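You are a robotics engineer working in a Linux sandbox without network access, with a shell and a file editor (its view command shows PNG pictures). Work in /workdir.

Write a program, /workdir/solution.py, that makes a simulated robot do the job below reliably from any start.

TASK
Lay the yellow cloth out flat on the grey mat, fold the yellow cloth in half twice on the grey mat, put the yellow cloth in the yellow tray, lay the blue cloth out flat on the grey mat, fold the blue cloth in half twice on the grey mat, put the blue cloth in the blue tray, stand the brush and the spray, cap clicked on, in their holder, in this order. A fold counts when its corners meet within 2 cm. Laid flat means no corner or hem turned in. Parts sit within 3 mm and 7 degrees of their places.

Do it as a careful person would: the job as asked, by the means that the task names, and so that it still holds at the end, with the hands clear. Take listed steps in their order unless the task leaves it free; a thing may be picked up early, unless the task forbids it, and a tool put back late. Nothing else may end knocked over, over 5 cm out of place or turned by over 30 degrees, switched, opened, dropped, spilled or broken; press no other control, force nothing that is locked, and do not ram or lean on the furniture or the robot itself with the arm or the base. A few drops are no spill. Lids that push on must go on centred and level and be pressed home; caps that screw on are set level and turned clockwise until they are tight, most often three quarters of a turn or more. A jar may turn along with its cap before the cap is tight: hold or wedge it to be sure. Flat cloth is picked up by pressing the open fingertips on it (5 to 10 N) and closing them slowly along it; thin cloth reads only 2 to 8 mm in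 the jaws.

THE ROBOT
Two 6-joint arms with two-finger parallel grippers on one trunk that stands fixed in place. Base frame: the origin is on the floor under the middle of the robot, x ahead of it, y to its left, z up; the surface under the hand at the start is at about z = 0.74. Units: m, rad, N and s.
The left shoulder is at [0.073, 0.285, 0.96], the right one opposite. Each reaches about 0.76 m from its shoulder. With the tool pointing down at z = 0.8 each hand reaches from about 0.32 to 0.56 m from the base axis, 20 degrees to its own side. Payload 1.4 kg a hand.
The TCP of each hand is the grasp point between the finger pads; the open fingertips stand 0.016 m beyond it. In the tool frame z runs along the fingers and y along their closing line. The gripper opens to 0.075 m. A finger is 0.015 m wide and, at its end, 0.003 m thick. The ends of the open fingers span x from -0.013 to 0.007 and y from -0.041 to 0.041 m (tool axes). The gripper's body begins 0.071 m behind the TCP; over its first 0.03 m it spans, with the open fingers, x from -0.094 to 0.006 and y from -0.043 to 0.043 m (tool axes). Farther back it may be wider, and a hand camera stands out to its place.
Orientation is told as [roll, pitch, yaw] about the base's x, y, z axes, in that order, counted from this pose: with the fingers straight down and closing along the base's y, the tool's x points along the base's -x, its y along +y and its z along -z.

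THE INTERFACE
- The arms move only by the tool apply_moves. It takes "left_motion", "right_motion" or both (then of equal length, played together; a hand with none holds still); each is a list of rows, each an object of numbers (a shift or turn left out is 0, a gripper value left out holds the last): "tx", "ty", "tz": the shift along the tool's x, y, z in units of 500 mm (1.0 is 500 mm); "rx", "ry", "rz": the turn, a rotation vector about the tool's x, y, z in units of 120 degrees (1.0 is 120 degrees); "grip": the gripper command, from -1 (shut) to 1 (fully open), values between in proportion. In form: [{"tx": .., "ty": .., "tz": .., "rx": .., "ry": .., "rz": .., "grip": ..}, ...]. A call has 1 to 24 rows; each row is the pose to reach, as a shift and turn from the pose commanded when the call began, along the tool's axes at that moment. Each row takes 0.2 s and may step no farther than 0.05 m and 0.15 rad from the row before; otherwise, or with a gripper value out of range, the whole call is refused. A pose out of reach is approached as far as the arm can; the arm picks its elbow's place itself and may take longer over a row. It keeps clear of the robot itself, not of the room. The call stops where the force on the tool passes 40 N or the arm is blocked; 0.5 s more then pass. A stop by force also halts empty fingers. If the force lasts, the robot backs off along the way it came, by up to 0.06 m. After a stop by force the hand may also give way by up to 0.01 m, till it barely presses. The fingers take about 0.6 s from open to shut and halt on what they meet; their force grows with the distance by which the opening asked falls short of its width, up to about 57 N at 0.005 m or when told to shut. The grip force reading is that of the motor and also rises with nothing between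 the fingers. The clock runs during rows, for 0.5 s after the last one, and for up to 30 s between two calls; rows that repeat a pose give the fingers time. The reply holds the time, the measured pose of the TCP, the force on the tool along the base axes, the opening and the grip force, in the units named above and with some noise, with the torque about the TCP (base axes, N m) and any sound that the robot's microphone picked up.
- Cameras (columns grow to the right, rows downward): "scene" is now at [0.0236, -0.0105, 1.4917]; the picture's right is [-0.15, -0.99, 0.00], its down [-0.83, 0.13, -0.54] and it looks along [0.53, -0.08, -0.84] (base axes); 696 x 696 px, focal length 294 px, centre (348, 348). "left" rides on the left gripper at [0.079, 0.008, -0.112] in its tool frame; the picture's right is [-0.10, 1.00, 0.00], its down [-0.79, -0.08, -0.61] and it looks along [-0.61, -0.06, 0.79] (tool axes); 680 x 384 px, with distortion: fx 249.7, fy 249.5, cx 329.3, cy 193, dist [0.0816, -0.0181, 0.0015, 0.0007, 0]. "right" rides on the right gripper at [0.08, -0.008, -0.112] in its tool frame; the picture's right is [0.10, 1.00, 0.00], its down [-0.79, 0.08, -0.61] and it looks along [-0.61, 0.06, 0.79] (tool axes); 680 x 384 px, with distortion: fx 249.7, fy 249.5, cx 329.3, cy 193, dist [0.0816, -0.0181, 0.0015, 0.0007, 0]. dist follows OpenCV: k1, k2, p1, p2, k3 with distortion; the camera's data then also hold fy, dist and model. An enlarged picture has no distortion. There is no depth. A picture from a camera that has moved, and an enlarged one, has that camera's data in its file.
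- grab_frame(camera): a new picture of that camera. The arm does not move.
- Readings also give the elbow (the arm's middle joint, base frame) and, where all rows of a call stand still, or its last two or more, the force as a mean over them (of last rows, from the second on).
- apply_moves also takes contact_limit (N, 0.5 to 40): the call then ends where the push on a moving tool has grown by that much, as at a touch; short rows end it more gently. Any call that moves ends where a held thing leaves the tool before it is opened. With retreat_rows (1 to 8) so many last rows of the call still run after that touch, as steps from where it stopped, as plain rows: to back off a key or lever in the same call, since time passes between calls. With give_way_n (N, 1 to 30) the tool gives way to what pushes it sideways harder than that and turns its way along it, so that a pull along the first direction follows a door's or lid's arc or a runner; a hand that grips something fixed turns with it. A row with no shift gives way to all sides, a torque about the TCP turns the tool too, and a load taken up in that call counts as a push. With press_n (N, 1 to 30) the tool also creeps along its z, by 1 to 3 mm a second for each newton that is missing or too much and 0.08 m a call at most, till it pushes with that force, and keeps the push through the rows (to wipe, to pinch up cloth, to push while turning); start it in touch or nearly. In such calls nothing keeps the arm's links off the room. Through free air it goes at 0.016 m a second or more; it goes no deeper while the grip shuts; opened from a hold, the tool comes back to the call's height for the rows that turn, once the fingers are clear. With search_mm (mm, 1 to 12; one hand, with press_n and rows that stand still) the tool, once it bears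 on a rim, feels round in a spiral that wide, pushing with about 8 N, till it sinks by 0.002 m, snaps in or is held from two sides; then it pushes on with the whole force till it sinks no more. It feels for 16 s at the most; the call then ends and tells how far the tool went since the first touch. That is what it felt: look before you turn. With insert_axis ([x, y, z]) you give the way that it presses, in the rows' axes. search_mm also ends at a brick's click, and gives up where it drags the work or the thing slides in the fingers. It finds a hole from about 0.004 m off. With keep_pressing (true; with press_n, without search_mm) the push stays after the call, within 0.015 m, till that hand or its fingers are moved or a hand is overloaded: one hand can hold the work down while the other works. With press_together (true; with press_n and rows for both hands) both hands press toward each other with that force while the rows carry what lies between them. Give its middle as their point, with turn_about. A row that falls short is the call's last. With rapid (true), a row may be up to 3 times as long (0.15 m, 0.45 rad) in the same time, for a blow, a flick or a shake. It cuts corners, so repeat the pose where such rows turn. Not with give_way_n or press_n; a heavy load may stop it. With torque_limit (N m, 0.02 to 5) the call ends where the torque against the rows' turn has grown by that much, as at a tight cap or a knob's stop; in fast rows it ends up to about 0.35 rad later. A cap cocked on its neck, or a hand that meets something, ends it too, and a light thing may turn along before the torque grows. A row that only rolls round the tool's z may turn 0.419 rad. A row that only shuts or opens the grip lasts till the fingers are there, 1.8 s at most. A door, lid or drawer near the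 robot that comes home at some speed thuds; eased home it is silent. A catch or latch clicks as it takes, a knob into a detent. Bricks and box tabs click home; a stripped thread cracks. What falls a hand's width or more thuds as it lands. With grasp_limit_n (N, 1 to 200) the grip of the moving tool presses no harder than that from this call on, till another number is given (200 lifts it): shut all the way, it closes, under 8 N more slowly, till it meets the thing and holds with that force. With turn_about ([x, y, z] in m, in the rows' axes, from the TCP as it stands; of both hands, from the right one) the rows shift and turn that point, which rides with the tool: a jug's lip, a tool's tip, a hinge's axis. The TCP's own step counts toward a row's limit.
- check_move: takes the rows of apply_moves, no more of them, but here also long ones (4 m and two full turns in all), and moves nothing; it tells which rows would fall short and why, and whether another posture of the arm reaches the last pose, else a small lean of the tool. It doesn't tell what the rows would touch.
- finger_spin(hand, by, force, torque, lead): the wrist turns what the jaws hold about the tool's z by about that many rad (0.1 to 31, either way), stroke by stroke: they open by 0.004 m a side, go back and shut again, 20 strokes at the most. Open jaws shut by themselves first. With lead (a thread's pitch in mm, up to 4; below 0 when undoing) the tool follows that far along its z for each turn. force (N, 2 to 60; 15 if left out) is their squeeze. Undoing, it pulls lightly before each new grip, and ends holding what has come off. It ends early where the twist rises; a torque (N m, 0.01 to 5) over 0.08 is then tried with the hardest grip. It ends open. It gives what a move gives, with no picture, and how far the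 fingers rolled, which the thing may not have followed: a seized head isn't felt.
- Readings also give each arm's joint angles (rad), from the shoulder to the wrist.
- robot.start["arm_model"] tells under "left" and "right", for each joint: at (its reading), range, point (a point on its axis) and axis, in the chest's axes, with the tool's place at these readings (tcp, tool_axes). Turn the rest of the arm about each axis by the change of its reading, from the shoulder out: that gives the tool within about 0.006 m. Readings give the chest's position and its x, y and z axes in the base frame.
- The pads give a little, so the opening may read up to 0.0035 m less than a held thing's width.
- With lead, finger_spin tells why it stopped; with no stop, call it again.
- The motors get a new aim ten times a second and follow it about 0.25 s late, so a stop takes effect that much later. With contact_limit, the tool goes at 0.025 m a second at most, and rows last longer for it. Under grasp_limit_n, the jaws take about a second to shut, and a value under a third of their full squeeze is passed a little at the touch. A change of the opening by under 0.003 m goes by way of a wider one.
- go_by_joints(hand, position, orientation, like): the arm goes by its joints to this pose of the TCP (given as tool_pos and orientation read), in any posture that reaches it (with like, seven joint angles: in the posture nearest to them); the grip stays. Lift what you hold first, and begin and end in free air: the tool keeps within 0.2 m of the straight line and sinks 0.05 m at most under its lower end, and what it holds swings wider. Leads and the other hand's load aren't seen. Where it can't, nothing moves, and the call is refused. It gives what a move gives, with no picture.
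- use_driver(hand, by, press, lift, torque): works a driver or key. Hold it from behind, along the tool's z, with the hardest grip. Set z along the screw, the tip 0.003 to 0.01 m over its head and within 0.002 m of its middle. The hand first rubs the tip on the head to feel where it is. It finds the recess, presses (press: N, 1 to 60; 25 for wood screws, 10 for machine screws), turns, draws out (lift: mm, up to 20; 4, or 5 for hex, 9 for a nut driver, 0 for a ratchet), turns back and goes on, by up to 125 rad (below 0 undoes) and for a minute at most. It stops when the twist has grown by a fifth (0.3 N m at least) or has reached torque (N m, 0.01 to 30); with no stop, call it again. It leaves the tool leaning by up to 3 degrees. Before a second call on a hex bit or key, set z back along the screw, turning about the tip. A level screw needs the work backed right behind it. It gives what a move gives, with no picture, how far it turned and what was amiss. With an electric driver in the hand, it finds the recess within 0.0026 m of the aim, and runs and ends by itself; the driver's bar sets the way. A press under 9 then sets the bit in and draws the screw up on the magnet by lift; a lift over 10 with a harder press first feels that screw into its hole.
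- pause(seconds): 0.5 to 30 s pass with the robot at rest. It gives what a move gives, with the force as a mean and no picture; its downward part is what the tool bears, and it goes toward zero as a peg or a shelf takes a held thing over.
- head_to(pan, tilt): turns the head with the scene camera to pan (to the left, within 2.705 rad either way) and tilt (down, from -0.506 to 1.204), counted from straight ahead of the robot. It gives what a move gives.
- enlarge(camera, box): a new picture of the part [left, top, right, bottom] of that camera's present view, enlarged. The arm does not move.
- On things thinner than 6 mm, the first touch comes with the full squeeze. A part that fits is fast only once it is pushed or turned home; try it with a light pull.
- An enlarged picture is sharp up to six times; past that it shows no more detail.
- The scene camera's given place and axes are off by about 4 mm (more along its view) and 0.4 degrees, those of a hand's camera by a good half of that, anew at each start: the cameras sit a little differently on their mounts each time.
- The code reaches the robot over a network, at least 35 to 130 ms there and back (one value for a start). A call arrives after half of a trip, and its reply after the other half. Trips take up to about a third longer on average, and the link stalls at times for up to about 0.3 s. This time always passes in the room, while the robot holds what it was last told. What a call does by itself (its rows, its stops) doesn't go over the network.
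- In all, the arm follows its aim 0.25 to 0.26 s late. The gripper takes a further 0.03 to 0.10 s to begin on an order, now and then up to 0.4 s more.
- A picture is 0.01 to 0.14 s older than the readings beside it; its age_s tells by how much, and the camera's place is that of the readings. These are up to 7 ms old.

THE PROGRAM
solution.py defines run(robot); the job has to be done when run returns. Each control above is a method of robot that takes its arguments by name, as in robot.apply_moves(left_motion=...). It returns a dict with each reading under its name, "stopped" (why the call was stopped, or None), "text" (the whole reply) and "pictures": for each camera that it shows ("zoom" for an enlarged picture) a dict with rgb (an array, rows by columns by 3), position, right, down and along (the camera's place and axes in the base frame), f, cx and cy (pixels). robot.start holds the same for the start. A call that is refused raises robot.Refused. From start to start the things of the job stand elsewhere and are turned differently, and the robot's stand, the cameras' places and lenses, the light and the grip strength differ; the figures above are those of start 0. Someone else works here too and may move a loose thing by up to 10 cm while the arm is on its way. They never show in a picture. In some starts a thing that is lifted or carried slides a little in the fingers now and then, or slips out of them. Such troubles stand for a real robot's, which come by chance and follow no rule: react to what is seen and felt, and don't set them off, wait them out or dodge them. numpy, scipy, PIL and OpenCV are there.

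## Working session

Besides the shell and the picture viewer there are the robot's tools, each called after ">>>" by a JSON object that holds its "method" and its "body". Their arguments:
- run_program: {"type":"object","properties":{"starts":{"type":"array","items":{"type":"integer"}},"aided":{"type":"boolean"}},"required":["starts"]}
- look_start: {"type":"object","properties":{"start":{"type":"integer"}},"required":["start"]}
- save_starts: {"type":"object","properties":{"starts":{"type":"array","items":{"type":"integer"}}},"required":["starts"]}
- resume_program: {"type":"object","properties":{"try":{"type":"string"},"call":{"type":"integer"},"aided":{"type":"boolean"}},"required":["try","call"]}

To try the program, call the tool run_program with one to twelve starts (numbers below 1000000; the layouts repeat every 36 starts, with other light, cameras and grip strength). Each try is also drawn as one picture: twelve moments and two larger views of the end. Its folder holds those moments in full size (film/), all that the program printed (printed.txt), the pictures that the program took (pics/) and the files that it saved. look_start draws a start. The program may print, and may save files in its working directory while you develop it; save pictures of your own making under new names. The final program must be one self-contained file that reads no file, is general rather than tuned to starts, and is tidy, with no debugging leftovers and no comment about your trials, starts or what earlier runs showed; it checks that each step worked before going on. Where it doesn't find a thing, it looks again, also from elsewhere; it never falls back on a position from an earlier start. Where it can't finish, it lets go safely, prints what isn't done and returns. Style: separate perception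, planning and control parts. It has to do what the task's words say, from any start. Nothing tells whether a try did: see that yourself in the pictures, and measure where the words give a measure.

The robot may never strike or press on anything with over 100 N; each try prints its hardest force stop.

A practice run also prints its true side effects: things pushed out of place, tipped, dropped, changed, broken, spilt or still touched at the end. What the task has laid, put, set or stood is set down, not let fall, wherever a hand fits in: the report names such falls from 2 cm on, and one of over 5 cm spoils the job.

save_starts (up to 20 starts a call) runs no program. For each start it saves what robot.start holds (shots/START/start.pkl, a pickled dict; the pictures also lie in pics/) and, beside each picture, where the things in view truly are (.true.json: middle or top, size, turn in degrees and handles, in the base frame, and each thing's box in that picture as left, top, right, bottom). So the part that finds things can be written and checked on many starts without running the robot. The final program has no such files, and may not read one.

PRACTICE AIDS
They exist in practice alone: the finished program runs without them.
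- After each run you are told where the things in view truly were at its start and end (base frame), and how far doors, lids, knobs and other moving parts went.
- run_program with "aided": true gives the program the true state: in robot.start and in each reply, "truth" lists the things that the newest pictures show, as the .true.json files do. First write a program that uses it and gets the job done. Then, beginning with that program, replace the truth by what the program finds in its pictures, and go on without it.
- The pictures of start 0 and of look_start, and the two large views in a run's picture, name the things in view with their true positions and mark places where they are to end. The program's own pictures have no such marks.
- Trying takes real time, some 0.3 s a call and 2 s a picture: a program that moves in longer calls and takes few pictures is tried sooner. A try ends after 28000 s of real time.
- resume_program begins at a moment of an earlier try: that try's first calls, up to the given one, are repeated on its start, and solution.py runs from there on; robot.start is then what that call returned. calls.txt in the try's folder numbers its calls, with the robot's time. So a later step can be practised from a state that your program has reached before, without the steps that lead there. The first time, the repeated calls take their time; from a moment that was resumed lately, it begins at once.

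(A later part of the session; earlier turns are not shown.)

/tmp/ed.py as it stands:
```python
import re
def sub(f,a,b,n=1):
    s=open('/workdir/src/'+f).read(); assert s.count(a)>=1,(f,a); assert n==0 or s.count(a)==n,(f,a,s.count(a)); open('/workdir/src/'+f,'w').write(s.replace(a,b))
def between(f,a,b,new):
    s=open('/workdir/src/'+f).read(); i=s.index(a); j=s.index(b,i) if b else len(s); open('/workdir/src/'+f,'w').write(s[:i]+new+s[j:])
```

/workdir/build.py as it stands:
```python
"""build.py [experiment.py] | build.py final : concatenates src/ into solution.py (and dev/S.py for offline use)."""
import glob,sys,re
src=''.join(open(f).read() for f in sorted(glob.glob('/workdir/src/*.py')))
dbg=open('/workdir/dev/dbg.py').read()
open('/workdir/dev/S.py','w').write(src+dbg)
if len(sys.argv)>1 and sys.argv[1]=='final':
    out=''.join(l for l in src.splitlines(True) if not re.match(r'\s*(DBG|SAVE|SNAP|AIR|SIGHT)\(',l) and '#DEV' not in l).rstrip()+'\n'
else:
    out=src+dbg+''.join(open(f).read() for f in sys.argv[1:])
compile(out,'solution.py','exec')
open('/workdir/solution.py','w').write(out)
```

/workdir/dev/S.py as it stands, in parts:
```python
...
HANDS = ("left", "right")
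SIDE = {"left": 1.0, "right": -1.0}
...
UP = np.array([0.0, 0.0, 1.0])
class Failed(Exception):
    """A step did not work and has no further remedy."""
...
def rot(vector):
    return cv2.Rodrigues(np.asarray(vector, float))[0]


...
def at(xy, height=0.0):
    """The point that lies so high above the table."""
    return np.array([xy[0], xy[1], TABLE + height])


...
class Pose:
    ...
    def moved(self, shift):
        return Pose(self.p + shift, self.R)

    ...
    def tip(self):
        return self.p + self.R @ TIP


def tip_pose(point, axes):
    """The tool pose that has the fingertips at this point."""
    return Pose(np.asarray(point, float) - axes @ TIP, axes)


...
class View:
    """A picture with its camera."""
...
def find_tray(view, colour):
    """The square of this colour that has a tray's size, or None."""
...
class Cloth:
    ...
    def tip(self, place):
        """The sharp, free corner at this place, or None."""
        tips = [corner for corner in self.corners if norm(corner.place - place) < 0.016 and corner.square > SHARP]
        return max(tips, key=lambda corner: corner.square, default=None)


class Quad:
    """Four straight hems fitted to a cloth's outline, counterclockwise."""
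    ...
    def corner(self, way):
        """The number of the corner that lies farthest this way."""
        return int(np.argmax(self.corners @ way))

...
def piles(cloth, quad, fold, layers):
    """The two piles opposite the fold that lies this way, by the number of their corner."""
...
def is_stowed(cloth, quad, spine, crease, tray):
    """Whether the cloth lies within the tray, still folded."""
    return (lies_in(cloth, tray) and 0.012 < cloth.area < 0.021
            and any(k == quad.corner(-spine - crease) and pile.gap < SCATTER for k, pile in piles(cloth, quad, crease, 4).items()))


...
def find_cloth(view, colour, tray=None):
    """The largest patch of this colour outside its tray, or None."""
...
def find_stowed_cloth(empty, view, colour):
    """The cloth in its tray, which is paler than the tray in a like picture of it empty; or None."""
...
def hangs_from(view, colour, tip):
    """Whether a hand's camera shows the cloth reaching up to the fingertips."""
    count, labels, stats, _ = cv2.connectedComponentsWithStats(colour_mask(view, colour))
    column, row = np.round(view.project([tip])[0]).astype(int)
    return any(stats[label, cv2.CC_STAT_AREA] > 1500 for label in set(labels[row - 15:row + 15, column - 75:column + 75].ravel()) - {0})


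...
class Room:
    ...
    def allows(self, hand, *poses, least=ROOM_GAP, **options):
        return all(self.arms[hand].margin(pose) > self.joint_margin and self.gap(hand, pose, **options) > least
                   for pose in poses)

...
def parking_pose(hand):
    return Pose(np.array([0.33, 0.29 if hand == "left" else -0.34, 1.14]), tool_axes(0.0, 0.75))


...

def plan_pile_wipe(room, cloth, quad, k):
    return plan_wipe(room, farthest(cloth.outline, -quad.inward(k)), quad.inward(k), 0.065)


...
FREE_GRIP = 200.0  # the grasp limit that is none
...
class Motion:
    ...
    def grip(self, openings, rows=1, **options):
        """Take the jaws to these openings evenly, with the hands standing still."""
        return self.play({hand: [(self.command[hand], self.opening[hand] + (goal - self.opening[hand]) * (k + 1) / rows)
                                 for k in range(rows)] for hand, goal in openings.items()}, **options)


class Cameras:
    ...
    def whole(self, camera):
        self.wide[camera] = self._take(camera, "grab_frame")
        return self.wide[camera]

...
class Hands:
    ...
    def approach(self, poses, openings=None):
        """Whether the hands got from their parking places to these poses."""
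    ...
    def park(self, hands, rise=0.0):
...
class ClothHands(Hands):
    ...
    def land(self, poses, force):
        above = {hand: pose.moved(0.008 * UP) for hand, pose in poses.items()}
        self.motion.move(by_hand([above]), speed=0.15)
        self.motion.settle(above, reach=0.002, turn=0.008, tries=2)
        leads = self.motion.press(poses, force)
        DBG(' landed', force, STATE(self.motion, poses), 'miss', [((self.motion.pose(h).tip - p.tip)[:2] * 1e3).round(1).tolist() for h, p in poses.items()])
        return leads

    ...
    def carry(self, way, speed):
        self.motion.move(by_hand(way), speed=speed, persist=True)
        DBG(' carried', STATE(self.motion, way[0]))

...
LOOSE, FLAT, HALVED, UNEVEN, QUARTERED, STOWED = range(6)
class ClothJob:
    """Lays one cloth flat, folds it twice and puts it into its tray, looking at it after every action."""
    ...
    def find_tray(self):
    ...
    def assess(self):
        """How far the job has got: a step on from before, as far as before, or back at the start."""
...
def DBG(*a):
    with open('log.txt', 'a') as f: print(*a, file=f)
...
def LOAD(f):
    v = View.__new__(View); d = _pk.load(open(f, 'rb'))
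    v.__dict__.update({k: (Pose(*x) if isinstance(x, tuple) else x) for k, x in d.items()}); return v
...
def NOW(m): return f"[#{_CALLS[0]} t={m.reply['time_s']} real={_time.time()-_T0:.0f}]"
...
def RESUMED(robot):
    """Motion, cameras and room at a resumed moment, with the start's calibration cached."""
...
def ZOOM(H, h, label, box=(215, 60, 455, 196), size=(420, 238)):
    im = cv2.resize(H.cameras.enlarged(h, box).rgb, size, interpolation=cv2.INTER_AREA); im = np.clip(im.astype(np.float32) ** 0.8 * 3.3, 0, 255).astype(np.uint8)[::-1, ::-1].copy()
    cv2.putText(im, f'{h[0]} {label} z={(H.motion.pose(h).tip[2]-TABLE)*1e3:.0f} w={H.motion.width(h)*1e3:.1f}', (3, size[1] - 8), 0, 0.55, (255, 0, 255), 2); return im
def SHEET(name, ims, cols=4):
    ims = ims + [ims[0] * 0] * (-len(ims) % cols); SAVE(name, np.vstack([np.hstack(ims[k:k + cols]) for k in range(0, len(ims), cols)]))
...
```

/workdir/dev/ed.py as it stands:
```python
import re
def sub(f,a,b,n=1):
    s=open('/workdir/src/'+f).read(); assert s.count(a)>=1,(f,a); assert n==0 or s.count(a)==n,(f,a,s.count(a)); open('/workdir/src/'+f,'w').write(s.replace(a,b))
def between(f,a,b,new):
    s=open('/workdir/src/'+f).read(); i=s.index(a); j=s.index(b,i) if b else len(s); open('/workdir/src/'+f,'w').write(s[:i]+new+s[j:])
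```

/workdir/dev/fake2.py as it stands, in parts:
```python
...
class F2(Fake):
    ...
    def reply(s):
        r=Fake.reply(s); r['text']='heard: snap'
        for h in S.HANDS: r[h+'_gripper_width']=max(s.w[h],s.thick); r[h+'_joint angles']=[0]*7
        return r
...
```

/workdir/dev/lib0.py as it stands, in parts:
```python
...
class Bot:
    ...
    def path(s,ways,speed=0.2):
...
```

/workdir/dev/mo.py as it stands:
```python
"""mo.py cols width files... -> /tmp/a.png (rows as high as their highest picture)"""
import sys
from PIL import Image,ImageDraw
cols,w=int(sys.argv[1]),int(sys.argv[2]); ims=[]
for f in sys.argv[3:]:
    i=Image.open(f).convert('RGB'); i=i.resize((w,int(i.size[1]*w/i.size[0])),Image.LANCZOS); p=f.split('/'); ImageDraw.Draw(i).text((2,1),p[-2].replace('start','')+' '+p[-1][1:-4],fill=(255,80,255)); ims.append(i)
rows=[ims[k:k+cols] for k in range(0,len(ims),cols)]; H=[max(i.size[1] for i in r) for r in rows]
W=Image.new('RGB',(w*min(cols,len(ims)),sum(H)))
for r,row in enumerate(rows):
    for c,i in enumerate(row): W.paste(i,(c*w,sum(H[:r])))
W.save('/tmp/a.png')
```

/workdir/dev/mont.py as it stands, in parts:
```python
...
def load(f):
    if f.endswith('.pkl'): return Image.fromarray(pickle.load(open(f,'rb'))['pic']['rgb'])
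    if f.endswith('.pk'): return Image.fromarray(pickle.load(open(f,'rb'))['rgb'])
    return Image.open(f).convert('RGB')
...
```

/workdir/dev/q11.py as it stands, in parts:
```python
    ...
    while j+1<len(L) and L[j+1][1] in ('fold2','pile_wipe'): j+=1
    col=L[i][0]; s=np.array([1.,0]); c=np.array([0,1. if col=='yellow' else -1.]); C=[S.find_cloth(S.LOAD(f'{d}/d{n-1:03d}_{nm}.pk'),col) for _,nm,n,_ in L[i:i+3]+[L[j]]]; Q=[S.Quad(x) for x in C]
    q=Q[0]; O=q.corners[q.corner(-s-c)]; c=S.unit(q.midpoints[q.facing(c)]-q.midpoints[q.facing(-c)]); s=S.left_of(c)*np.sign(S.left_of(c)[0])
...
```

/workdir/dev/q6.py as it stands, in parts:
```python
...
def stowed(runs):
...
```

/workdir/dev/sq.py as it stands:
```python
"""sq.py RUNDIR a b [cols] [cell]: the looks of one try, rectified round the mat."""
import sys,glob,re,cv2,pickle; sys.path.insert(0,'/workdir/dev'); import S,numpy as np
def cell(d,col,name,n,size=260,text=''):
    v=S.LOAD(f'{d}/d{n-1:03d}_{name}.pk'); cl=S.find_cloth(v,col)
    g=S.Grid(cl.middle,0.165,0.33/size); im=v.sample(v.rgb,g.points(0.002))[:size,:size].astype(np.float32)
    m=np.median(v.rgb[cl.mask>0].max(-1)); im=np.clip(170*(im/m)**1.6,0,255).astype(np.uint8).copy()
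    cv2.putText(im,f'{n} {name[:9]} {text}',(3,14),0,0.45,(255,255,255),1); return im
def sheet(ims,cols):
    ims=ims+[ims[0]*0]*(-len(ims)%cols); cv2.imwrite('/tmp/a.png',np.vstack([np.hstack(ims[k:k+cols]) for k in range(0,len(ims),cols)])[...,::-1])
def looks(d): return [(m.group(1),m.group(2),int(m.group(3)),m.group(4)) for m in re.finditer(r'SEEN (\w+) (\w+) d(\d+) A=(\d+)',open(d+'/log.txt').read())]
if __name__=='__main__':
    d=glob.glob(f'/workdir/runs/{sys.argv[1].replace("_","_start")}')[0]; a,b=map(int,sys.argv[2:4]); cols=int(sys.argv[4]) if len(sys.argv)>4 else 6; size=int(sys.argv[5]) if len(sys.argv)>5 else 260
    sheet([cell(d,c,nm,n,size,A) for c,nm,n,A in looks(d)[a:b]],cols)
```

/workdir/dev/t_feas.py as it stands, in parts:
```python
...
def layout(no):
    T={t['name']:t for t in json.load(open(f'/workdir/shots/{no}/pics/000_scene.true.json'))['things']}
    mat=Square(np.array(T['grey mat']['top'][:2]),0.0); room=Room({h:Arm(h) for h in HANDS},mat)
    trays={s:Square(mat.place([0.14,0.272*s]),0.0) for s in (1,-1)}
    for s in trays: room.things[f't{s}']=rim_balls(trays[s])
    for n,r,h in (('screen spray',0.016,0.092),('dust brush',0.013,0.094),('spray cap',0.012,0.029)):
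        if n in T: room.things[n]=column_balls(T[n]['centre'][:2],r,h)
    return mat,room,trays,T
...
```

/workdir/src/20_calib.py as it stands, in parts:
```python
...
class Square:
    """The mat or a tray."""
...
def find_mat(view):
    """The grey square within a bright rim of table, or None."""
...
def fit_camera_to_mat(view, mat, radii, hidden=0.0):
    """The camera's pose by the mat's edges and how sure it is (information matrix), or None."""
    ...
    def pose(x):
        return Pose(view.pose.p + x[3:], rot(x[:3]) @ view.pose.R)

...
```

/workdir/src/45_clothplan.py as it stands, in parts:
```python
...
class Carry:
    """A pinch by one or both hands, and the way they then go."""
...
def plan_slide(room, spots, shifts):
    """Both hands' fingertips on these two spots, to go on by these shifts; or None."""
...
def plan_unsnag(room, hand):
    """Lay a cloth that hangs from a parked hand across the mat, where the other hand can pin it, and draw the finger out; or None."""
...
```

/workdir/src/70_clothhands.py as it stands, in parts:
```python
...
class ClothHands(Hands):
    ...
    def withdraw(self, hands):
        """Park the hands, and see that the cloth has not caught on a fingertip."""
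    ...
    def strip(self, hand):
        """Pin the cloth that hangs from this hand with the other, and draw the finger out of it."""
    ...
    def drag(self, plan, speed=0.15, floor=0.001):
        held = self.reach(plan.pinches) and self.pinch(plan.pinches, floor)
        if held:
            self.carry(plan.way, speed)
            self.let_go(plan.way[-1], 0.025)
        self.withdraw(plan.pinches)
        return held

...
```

View /tmp/a.png

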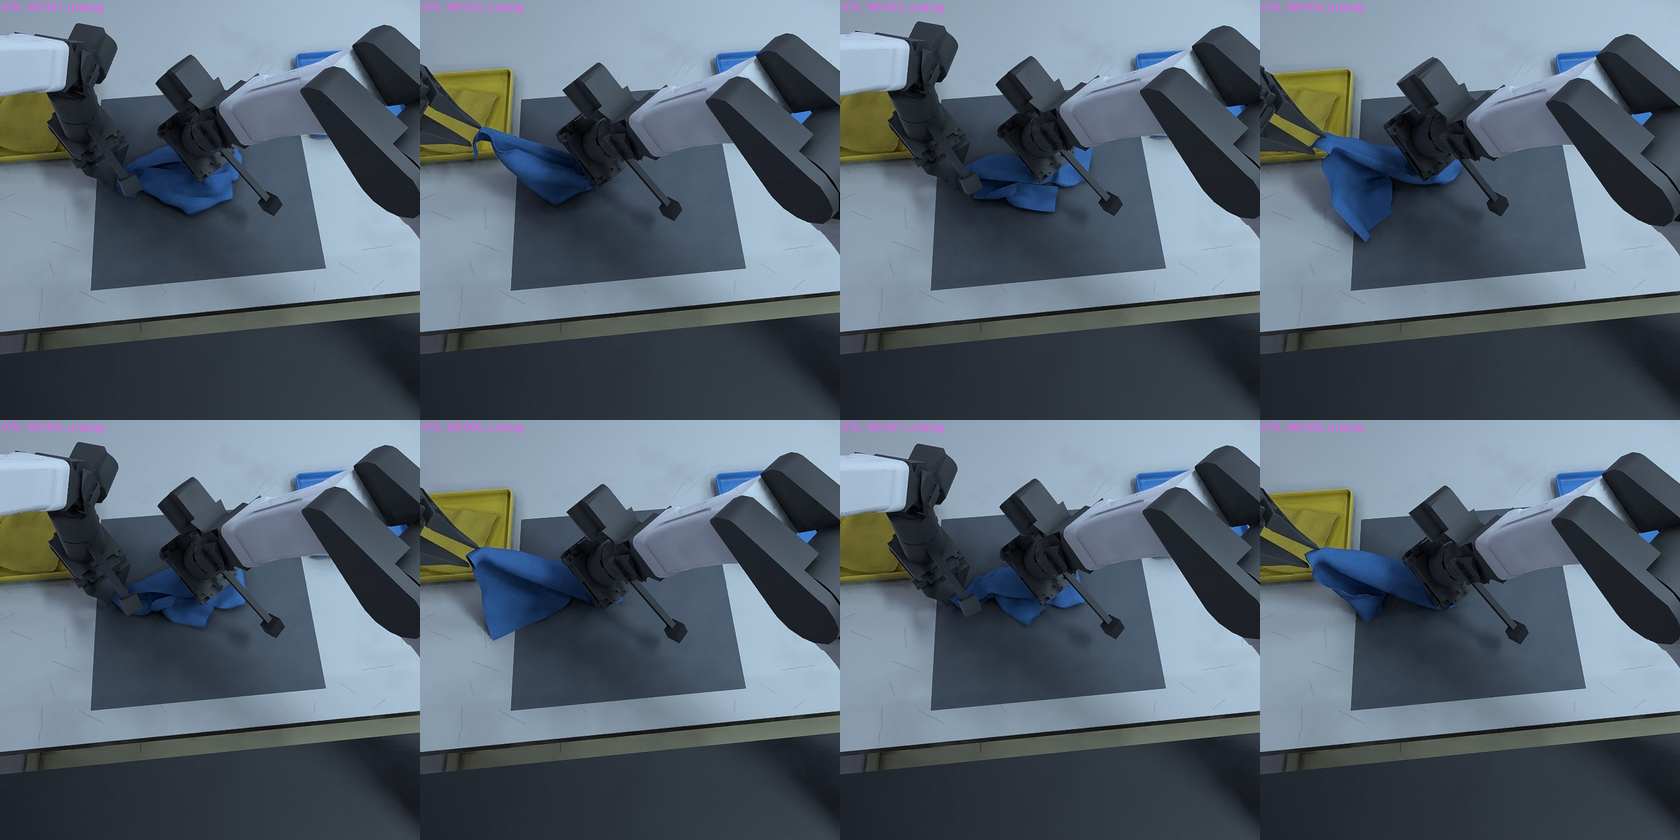

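```bash
cd /workdir; echo 0 > /workdir/dev/variant.txt; cat > dev/e43.py <<'EOF'
def DEV_HOOK(job): pass
def SNAP(hands, hs, label): pass
def run(robot):
    try:
        no = int(_os.getcwd().split('start')[-1].split('_')[0]); V = int(_os.path.basename(_os.getcwd())[:3]) - 79
        m, c, room = RESUMED(robot); DBG('VARIANT', V)
        jobs = {cc: ClothJob(m, c, room, cc, s) for cc, s in (('yellow', 1), ('blue', -1))}
        H = jobs['blue' if no == 166 else 'yellow'].hands; hand, other = 'left', 'right'; ims = []
        for k in range(3):
            plan = room.plan(plan_unsnag, hand); down = plan.way[-2][hand]; on = np.r_[plan.onward, 0]
            ims.append(ZOOM(H, hand, 'before', (265, 120, 405, 199)))
            H.carry(plan.way[:-1], 0.15)
            if H.approach({other: plan.pinches[other].pose(0.05)}, {other: 0.02}): H.land({other: plan.pinches[other].pose(0.001)}, 14)
            if V == 0: H.carry([{hand: down.moved(0.13 * on)}], 0.08)
            if V == 1:
                H.carry([{hand: tip_pose(down.tip + 0.04 * on + 0.03 * UP, rot(-1.2 * UP) @ down.R)}], 0.08); H.carry([{hand: tip_pose(down.tip + 0.13 * on + 0.03 * UP, rot(-1.2 * UP) @ down.R)}], 0.08)
            if V == 2:
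                m.grip({hand: 0.0}, grasp_limit_n=200); ims.append(ZOOM(H, hand, 'shut', (265, 120, 405, 199))); m.grip({hand: 0.05}); H.carry([{hand: down.moved(0.13 * on + 0.05 * UP)}], 0.08)
            ims.append(ZOOM(H, hand, 'pulled', (235, 100, 435, 213)))
            H.park(HANDS, 0.05)
            caught = [h for h in HANDS if hangs_from(c.whole(h), H.colour, m.pose(h).tip)]; DBG('caught', caught)
            if hand not in caught: break
        SHEET('sheet', ims, 4); DBG(NOW(m))
    except Exception:
        import traceback; DBG(traceback.format_exc())
EOF
python3 build.py dev/e43.py
```

```text
(no output)
```

>>> {"method": "resume_program", "body": {"try": "077_start166", "call": 254}}

```text
start 166: the program ran to its end; ended at 416 s after 44 calls; force stops 0; side effects: cl blue is still touched; picture: runs/079_start166/film.png
truly, at the start (base frame, m): yellow cloth middle [0.352, 0.311, 0.753]; grey mat top [0.433, 0.01, 0.74], turned -90.0 degrees; yellow tray top [0.573, 0.282, 0.744], turned -90.0 degrees; blue cloth middle [0.331, -0.28, 0.752]; blue tray top [0.573, -0.262, 0.744], turned -90.0 degrees; screen spray middle [0.303, -0.497, 0.786], turned -67.0 degrees; dust brush middle [0.297, -0.365, 0.787], turned 25.0 degrees; spray cap middle [0.336, -0.438, 0.754], turned -127.0 degrees; blue tray middle [0.573, -0.262, 0.75], turned -90.0 degrees; mended phone middle [0.468, -0.565, 0.748], turned -174.0 degrees
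truly, at the end (base frame, m): yellow cloth middle [0.561, 0.293, 0.747]; grey mat top [0.433, 0.01, 0.74], turned -90.0 degrees; yellow tray top [0.573, 0.282, 0.744], turned -90.0 degrees; blue cloth middle [0.336, 0.276, 0.973]; blue tray top [0.573, -0.262, 0.744], turned -90.0 degrees; screen spray middle [0.303, -0.497, 0.786], turned -67.0 degrees; dust brush middle [0.297, -0.365, 0.787], turned 25.0 degrees; spray cap middle [0.336, -0.438, 0.754], turned -127.0 degrees
```

>>> {"method": "resume_program", "body": {"try": "077_start166", "call": 254}}

```text
start 166: the program ran to its end; ended at 422 s after 48 calls; force stops 0; side effects: none; picture: runs/080_start166/film.png
truly, at the start (base frame, m): yellow cloth middle [0.352, 0.311, 0.753]; grey mat top [0.433, 0.01, 0.74], turned -90.0 degrees; yellow tray top [0.573, 0.282, 0.744], turned -90.0 degrees; blue cloth middle [0.331, -0.28, 0.752]; blue tray top [0.573, -0.262, 0.744], turned -90.0 degrees; screen spray middle [0.303, -0.497, 0.786], turned -67.0 degrees; dust brush middle [0.297, -0.365, 0.787], turned 25.0 degrees; spray cap middle [0.336, -0.438, 0.754], turned -127.0 degrees; blue tray middle [0.573, -0.262, 0.75], turned -90.0 degrees; mended phone middle [0.468, -0.565, 0.748], turned -174.0 degrees
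truly, at the end (base frame, m): yellow cloth middle [0.561, 0.293, 0.747]; grey mat top [0.433, 0.01, 0.74], turned -90.0 degrees; yellow tray top [0.573, 0.282, 0.744], turned -90.0 degrees; blue cloth middle [0.41, 0.125, 0.749]; blue tray top [0.573, -0.262, 0.744], turned -90.0 degrees; screen spray middle [0.303, -0.497, 0.786], turned -67.0 degrees; dust brush middle [0.297, -0.365, 0.787], turned 25.0 degrees; spray cap middle [0.336, -0.438, 0.754], turned -127.0 degrees
```

>>> {"method": "resume_program", "body": {"try": "077_start166", "call": 254}}

```text
start 166: the program ran to its end; ended at 400 s after 38 calls; force stops 0; side effects: none; picture: runs/081_start166/film.png
truly, at the start (base frame, m): yellow cloth middle [0.352, 0.311, 0.753]; grey mat top [0.433, 0.01, 0.74], turned -90.0 degrees; yellow tray top [0.573, 0.282, 0.744], turned -90.0 degrees; blue cloth middle [0.331, -0.28, 0.752]; blue tray top [0.573, -0.262, 0.744], turned -90.0 degrees; screen spray middle [0.303, -0.497, 0.786], turned -67.0 degrees; dust brush middle [0.297, -0.365, 0.787], turned 25.0 degrees; spray cap middle [0.336, -0.438, 0.754], turned -127.0 degrees; blue tray middle [0.573, -0.262, 0.75], turned -90.0 degrees; mended phone middle [0.468, -0.565, 0.748], turned -174.0 degrees
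truly, at the end (base frame, m): yellow cloth middle [0.561, 0.293, 0.747]; grey mat top [0.433, 0.01, 0.74], turned -90.0 degrees; yellow tray top [0.573, 0.282, 0.744], turned -90.0 degrees; blue cloth middle [0.433, 0.047, 0.751]; blue tray top [0.573, -0.262, 0.744], turned -90.0 degrees; screen spray middle [0.303, -0.497, 0.786], turned -67.0 degrees; dust brush middle [0.297, -0.365, 0.787], turned 25.0 degrees; spray cap middle [0.336, -0.438, 0.754], turned -127.0 degrees
```

```bash
cd /workdir; cat runs/0{79,80,81}_start166/log.txt | sed 's/ miss.*//' | grep -v "landed\|Square\|z=1[3-9]\..*w=2.*y" | cut -c1-100; python3 dev/mo.py 1 1680 runs/0{79,80,81}_start166/d*_sheet.jpg
```

```text
VARIANT 0
 carried l [0.435 0.153] z=15.1 tilt=0.2 w=24.8 g=0 F=[-4.  1.  0.] t=359.2 #8
 carried l [0.44  0.255] z=15.4 tilt=-4.7 w=25.1 g=2 F=[ 5. -6. -2.] t=368.8 #14
caught ['left']
 carried l [0.437 0.153] z=15.2 tilt=-0.2 w=24.9 g=0 F=[-2.  2.  1.] t=380.9 #22
 carried l [0.441 0.245] z=16.0 tilt=-6.5 w=25.6 g=3 F=[ 3. -8. -3.] t=389.7 #27
caught ['left']
 carried l [0.437 0.152] z=14.9 tilt=0.1 w=24.8 g=0 F=[-7.  2.  2.] t=402.3 #35
 carried l [0.434 0.246] z=15.4 tilt=-5.7 w=25.6 g=2 F=[ 1. -9. -1.] t=410.2 #39
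caught ['left']
[#44 t=415.8 real=92]
VARIANT 1
 carried l [0.436 0.153] z=15.7 tilt=0.1 w=24.8 g=0 F=[-2.  1.  3.] t=359.1 #8
 carried l [0.436 0.189] z=42.4 tilt=-0.8 w=24.8 g=0 F=[ 8. -4. -2.] t=367.8 #13
 carried l [0.44  0.255] z=41.7 tilt=-4.2 w=25.4 g=2 F=[ 1. -7. -2.] t=369.7 #14
caught ['left']
 carried l [0.436 0.153] z=15.9 tilt=-0.1 w=25.1 g=0 F=[-7.  3.  1.] t=381.9 #22
 carried l [0.441 0.174] z=42.1 tilt=-2.6 w=25.0 g=1 F=[ 1. -3. -2.] t=391.5 #28
 carried l [0.442 0.248] z=41.1 tilt=-5.3 w=25.5 g=3 F=[ 5. -8. -4.] t=393.3 #29
caught ['left']
 carried l [0.437 0.152] z=14.7 tilt=-0.1 w=25.3 g=0 F=[-4.  1.  2.] t=405.6 #37
 carried l [0.44  0.181] z=42.4 tilt=-1.7 w=25.1 g=1 F=[ 5. -4. -2.] t=414.4 #42
 carried l [0.445 0.239] z=41.4 tilt=-5.6 w=25.7 g=4 F=[  4. -10.  -4.] t=416.2 #43
caught []
[#48 t=421.6 real=109]
VARIANT 2
 carried l [0.437 0.153] z=16.8 tilt=-0.2 w=24.8 g=0 F=[-7.  3.  3.] t=359.1 #8
 carried l [0.441 0.257] z=63.8 tilt=-4.2 w=50.6 g=2 F=[ 4. -6. -3.] t=370.5 #16
caught ['left']
 carried l [0.436 0.152] z=16.2 tilt=-0.2 w=50.2 g=0 F=[-7.  1.  3.] t=382.5 #24
 carried l [0.435 0.279] z=61.5 tilt=-0.4 w=50.7 g=0 F=[ 2. -0. -2.] t=394.7 #33
caught []
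[#38 t=400.0 real=69]
```

View /tmp/a.png

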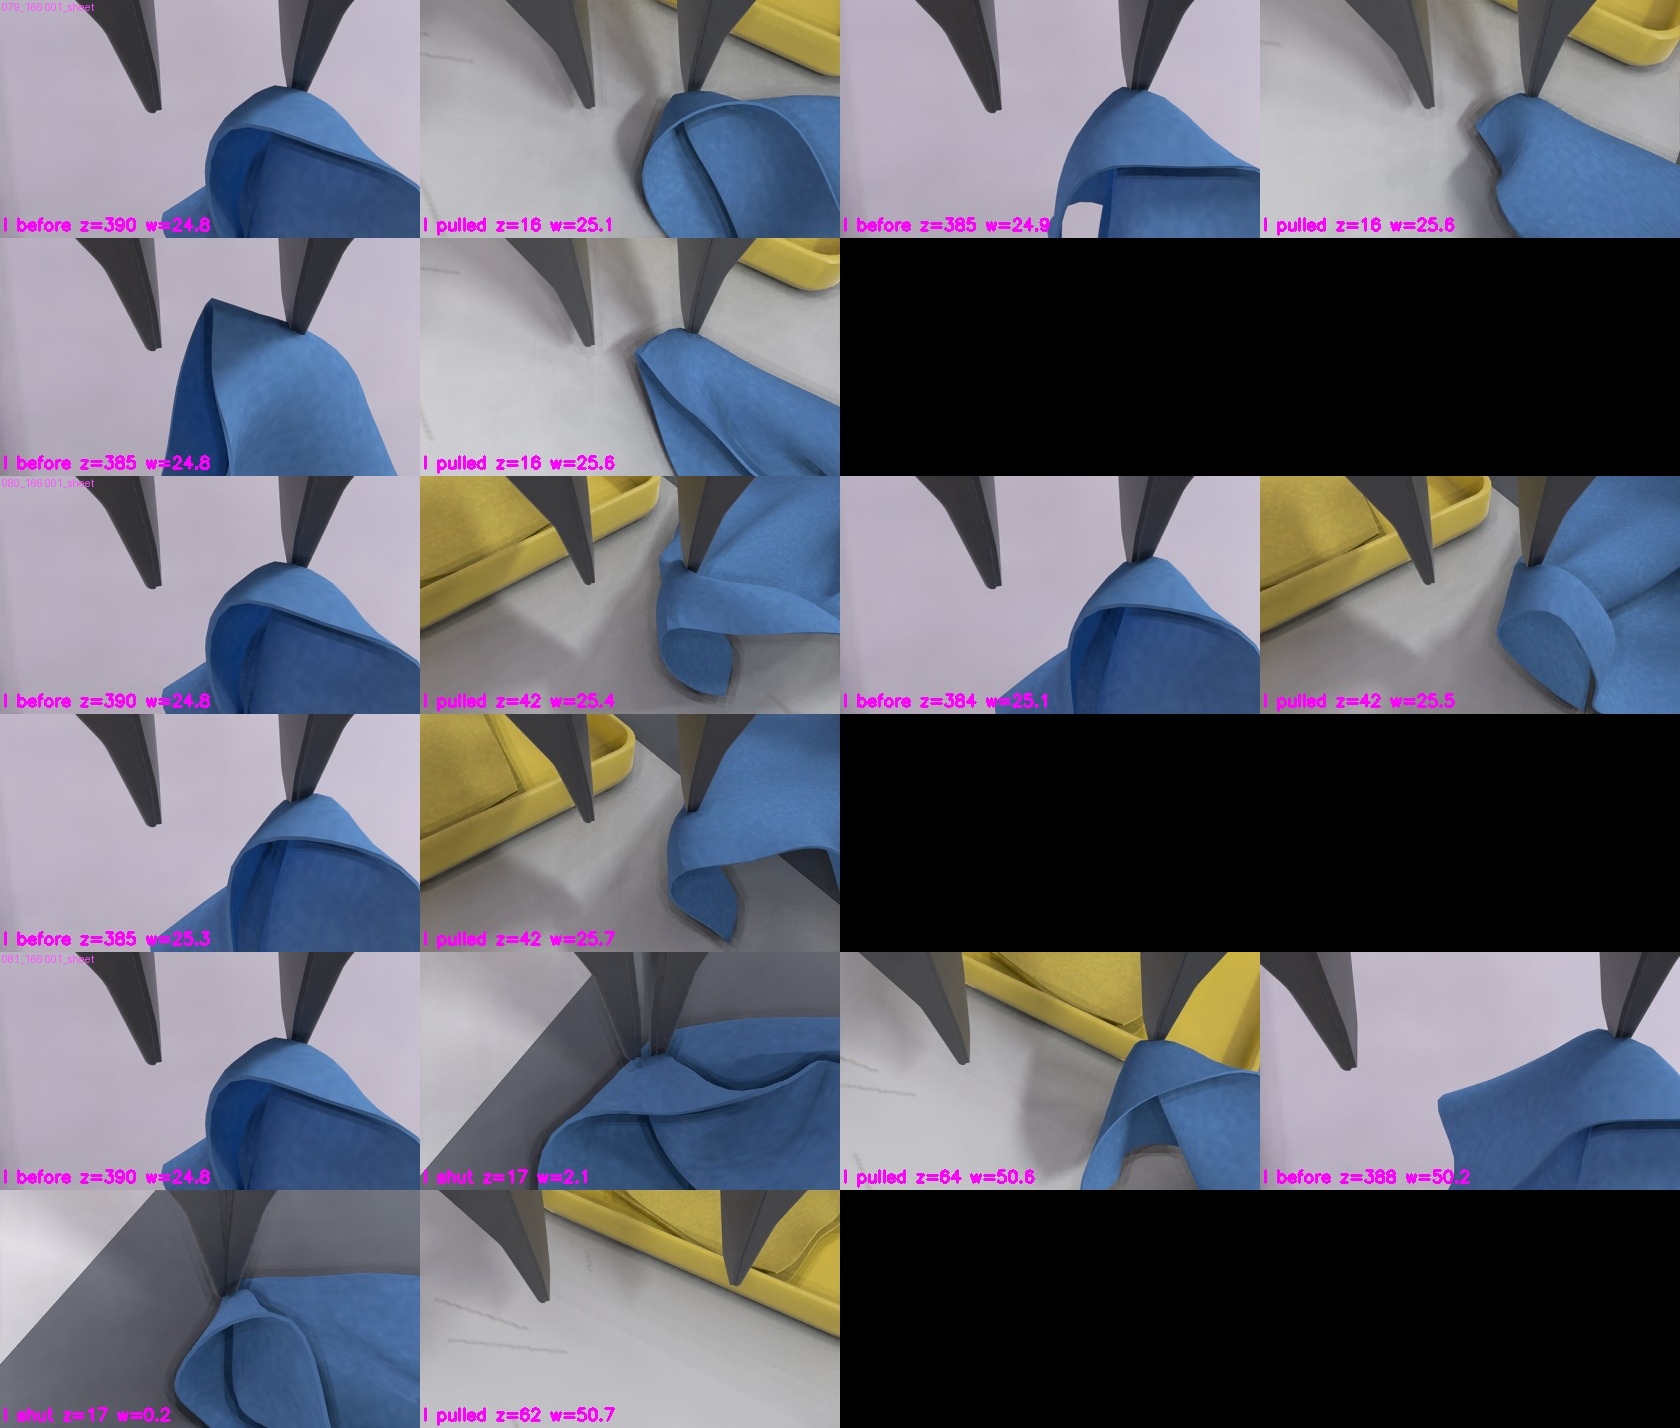

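```bash
cd /workdir; cat > /tmp/ed1.py <<'EOF'
import sys; sys.path.insert(0,'/workdir/dev')
from ed import *
between('45_clothplan.py','def plan_unsnag','def spot_within','''def plan_unsnag(room, hand):
    """Lay a cloth that hangs from a parked hand across the mat, where the other hand can pin it; or None.

    Returns that carry, and poses in which the hand then tugs at the cloth this way and that.
    """
    middle = np.array([min(room.mat.middle[0], 0.45), np.clip(room.mat.middle[1], -0.02, 0.08)])
    onward, parked = np.array([0.0, SIDE[hand]]), parking_pose(hand)
    slide = plan_slide(room, [middle + 0.14 * onward, middle], np.zeros((2, 2)))
    if not slide:
        return None
    above, down = parked.moved(np.r_[middle - 0.03 * onward - parked.tip[:2], 0.0]), slide.pinches[hand].pose(0.015)
    tugs = [tip_pose(at(middle + far * onward, height), rot(SIDE[hand] * turn * UP) @ down.R)
            for far, height, turn in ((0.25, 0.06, 0.0), (0.26, 0.09, -1.1), (0.25, 0.13, 0.6), (0.19, 0.19, 0.0))]
    return (Carry(slide.pinches, [{hand: pose} for pose in (above, above.moved(-0.15 * UP), down)], onward),
            [pose for pose in tugs if room.allows(hand, pose)])


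''')
between('70_clothhands.py','    def strip(self, hand):','    def drag(self','''    def strip(self, hand):
        """Pin the cloth that hangs from this hand with the other, and work the finger loose."""
        plans, (other,) = self.room.plan(plan_unsnag, hand), set(HANDS) - {hand}
        if not plans:
            return
        plan, tugs = plans
        self.carry(plan.way, 0.15)
        if self.approach({other: plan.pinches[other].pose(0.05)}, {other: 0.02}):
            self.land({other: plan.pinches[other].pose(0.001)}, 2 * self.PINCHING)
        for pose in tugs:
            for opening in (0.0, 0.03):
                self.motion.grip({hand: opening}, grasp_limit_n=FREE_GRIP)
            self.carry([{hand: pose}], 0.1)
            SNAP(self, [hand], 'unsnag')

''')
EOF
python3 /tmp/ed1.py; cat > dev/e43.py <<'EOF'
def DEV_HOOK(job): pass
def SNAP(hands, hs, label): pass
def run(robot):
    try:
        m, c, room = RESUMED(robot); V = int(_os.path.basename(_os.getcwd())[:3]) - 82
        room.mat.middle = room.mat.middle + [0.01 * V, 0.02 * V]
        ClothJob(m, c, room, 'blue', -1).hands.withdraw(['left']); DBG('FREE', NOW(m))
    except Exception:
        import traceback; DBG(traceback.format_exc())
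EOF
python3 build.py dev/e43.py; python3 - <<'EOF'
import sys; sys.path.insert(0,'/workdir/dev')
from t_feas import *
for n in (5,10,14,2,0,4,15):
    mat,room,trays,T=layout(n)
    print([(lambda p: p and len(p[1]))(room.plan(plan_unsnag,h)) for h in HANDS],end=' ')
EOF
```

```text
[4, 4] [4, 3] [4, 4] [4, 3] [4, 4] [4, 4] [4, 3] 
```

>>> {"method": "resume_program", "body": {"try": "077_start166", "call": 254}}

```text
start 166: the program ran to its end; ended at 426 s after 52 calls; force stops 0; side effects: none; picture: runs/082_start166/film.png
truly, at the start (base frame, m): yellow cloth middle [0.352, 0.311, 0.753]; grey mat top [0.433, 0.01, 0.74], turned -90.0 degrees; yellow tray top [0.573, 0.282, 0.744], turned -90.0 degrees; blue cloth middle [0.331, -0.28, 0.752]; blue tray top [0.573, -0.262, 0.744], turned -90.0 degrees; screen spray middle [0.303, -0.497, 0.786], turned -67.0 degrees; dust brush middle [0.297, -0.365, 0.787], turned 25.0 degrees; spray cap middle [0.336, -0.438, 0.754], turned -127.0 degrees; blue tray middle [0.573, -0.262, 0.75], turned -90.0 degrees; mended phone middle [0.468, -0.565, 0.748], turned -174.0 degrees
truly, at the end (base frame, m): yellow cloth middle [0.561, 0.293, 0.747]; grey mat top [0.433, 0.01, 0.74], turned -90.0 degrees; yellow tray top [0.573, 0.282, 0.744], turned -90.0 degrees; blue cloth middle [0.418, 0.015, 0.749]; blue tray top [0.573, -0.262, 0.744], turned -90.0 degrees; screen spray middle [0.303, -0.497, 0.786], turned -67.0 degrees; dust brush middle [0.297, -0.365, 0.787], turned 25.0 degrees; spray cap middle [0.336, -0.438, 0.754], turned -127.0 degrees
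```

>>> {"method": "resume_program", "body": {"try": "077_start166", "call": 254}}

```text
start 166: the program ran to its end; ended at 390 s after 29 calls; force stops 0; side effects: none; picture: runs/083_start166/film.png
truly, at the start (base frame, m): yellow cloth middle [0.352, 0.311, 0.753]; grey mat top [0.433, 0.01, 0.74], turned -90.0 degrees; yellow tray top [0.573, 0.282, 0.744], turned -90.0 degrees; blue cloth middle [0.331, -0.28, 0.752]; blue tray top [0.573, -0.262, 0.744], turned -90.0 degrees; screen spray middle [0.303, -0.497, 0.786], turned -67.0 degrees; dust brush middle [0.297, -0.365, 0.787], turned 25.0 degrees; spray cap middle [0.336, -0.438, 0.754], turned -127.0 degrees; blue tray middle [0.573, -0.262, 0.75], turned -90.0 degrees; mended phone middle [0.468, -0.565, 0.748], turned -174.0 degrees
truly, at the end (base frame, m): yellow cloth middle [0.561, 0.293, 0.747]; grey mat top [0.433, 0.01, 0.74], turned -90.0 degrees; yellow tray top [0.573, 0.282, 0.744], turned -90.0 degrees; blue cloth middle [0.427, 0.102, 0.752]; blue tray top [0.573, -0.262, 0.744], turned -90.0 degrees; screen spray middle [0.303, -0.497, 0.786], turned -67.0 degrees; dust brush middle [0.297, -0.365, 0.787], turned 25.0 degrees; spray cap middle [0.336, -0.438, 0.754], turned -127.0 degrees
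```

```bash
cd /workdir; cat runs/0{82,83}_start166/log.txt | sed 's/ miss.*//' | grep -v "landed\|Square" | cut -c1-100 | head -60
```

```text
 SNAGGED ['left']
 carried l [0.437 0.152] z=15.4 tilt=-0.3 w=24.8 g=0 F=[-7.  3.  2.] t=361.6 #10
 carried l [0.436 0.237] z=56.6 tilt=-3.4 w=30.1 g=2 F=[ 5. -5. -3.] t=372.7 #18
 carried l [0.438 0.242] z=81.7 tilt=-4.3 w=30.7 g=3 F=[-2. -4. -5.] t=376.8 #21
 carried l [0.43  0.232] z=124.0 tilt=-0.6 w=30.9 g=1 F=[ 8. -6. -4.] t=382.2 #24
 carried l [0.432 0.185] z=177.8 tilt=-0.9 w=30.1 g=1 F=[-10.  -2.  -8.] t=385.8 #27
 SNAGGED ['left']
 carried l [0.436 0.152] z=14.6 tilt=0.2 w=29.7 g=0 F=[-5.  1.  2.] t=397.9 #33
 carried l [0.433 0.26 ] z=57.7 tilt=0.2 w=30.0 g=0 F=[ 4. -0. -2.] t=407.6 #39
 carried l [0.432 0.27 ] z=87.0 tilt=-0.1 w=30.1 g=0 F=[-1.  1. -4.] t=412.1 #42
 carried l [0.434 0.26 ] z=127.6 tilt=0.1 w=30.1 g=0 F=[ 7. -0. -1.] t=417.3 #45
 carried l [0.433 0.199] z=188.3 tilt=-0.1 w=29.9 g=0 F=[-7.  2. -2.] t=420.9 #48
FREE [#52 t=425.7 real=88]
 SNAGGED ['left']
 carried l [0.449 0.169] z=14.2 tilt=-0.2 w=24.8 g=0 F=[-8.  1.  2.] t=361.5 #10
 carried l [0.449 0.247] z=57.0 tilt=-5.2 w=30.1 g=3 F=[ 4. -7. -4.] t=371.6 #16
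 carried l [0.446 0.258] z=82.6 tilt=-0.7 w=29.9 g=0 F=[-2. -8. -5.] t=375.7 #19
 carried l [0.441 0.257] z=120.9 tilt=-3.9 w=30.3 g=2 F=[ 3. -5. -4.] t=381.1 #22
 carried l [0.443 0.219] z=185.0 tilt=-0.0 w=29.9 g=0 F=[-1. -0. -2.] t=384.6 #25
FREE [#29 t=389.9 real=57]
```

```bash
cd /workdir; cat > dev/e44.py <<'EOF'
LIMIT = 2400
def DEV_HOOK(job):
    if job.hands.motion.reply['time_s'] > LIMIT and job.state == LOOSE: raise Failed('time')
_do = ClothJob.do
def _do_logged(self):
    try:
        if self.hands.motion.reply['time_s'] < LIMIT: _do(self); DBG('DONE', self.colour, NOW(self.hands.motion))
    except Failed as e:
        DBG('FAILED', e); print('FAILED', e)
ClothJob.do = _do_logged
_set_up = set_up
def set_up(m, c):
    mat = _set_up(m, c); DBG(mat, c.gains)
    _pk.dump(dict(head=c.head, corr=(c.correction.p, c.correction.R), mat=(mat.middle, mat.yaw), **{h: m.arms[h].errors for h in HANDS}), open('cal.pk', 'wb'))
    return mat
_run = run
def run(robot):
    try: _run(robot)
    except Exception:
        import traceback; DBG(traceback.format_exc())
EOF
python3 build.py dev/e44.py; python3 dev/fake2.py 2>&1 | tail -4; python3 - <<'EOF'
import sys; sys.path.insert(0,'/workdir/dev')
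from sq import *
import json
from PIL import Image
# set-up perception on parked pictures, and the state machine on saved looks
bad=0
for d in sorted(glob.glob('/workdir/runs/07[47]_start*')):
    def V(f):
        j=json.load(open(f.replace('.png','.json'))); j['rgb']=np.array(Image.open(f).convert('RGB')); return S.View(j)
    v=V(d+'/pics/003_scene.png'); m=S.find_mat(v); z=V(d+'/pics/004_zoom.png'); f=m and S.fit_camera_to_mat(z,m,(25,12,5,3)); bad+=not f
print('bad set-ups',bad)
j=S.ClothJob.__new__(S.ClothJob); j.room=type('R',(),dict(mat=S.Square(np.array([0.483,-0.04]),0.)))(); j.tray=S.Square(np.array([0.623,0.232]),0.); j.colour='yellow'; j.tried=S.Counter(); j.turns=0
j.state=S.HALVED; j.spine=np.array([1.,0]); j.crease=np.array([0,1.]); d='/workdir/runs/077_start194'
for col,nm,n,l in looks(d):
    if col=='yellow' and nm in('fold1','fold2','pile_wipe'):
        j.cloth=S.find_cloth(S.LOAD(f'{d}/d{n-1:03d}_{nm}.pk'),col); j.quad=S.Quad(j.cloth); j.state=j.assess(); print(nm,j.state,end='; ')
from q6 import stowed
for name,col,e,v in stowed(['074','077']):
    tray=S.find_tray(e,col); cl=S.find_stowed_cloth(e,v,col); q=S.Quad(cl); s=np.array([1.,0]); c=np.array([0,1. if col=='yellow' else -1.]); P=S.piles(cl,q,c,4); k=q.corner(-s-c)
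    print(name,round(cl.area*1e4),k in P and round(P[k].gap*1e3),S.is_stowed(cl,q,s,c,tray),end='; ')
EOF
```

```text
halved 99.40000000000005 [1. 0.]
quartered 133.20000000000007 [-0.  1.]
stowed 151.70000000000005 stowed
True False False True 191.5999999999999
bad set-ups 0
fold1 2; fold2 3; pile_wipe 3; pile_wipe 4; pile_wipe 4; 074_135 d043 165 5 True; 074_138 d026 176 7 True; 074_138 d046 160 19 True; 074_139 d018 171 19 True; 074_139 d056 185 6 True; 074_148 d035 176 13 True; 074_154 d022 198 15 True; 074_154 d050 172 24 False; 074_158 d077 165 24 False; 077_162 d049 163 5 True; 077_163 d051 173 22 False; 077_164 d021 162 17 True; 077_164 d043 158 14 True; 077_165 d047 161 12 True; 077_166 d031 171 15 True; 077_171 d041 179 16 True; 077_175 d019 159 32 False; 077_175 d036 163 18 True; 077_185 d035 141 16 True; 077_194 d025 165 11 True; 077_194 d047 173 8 True; 
```

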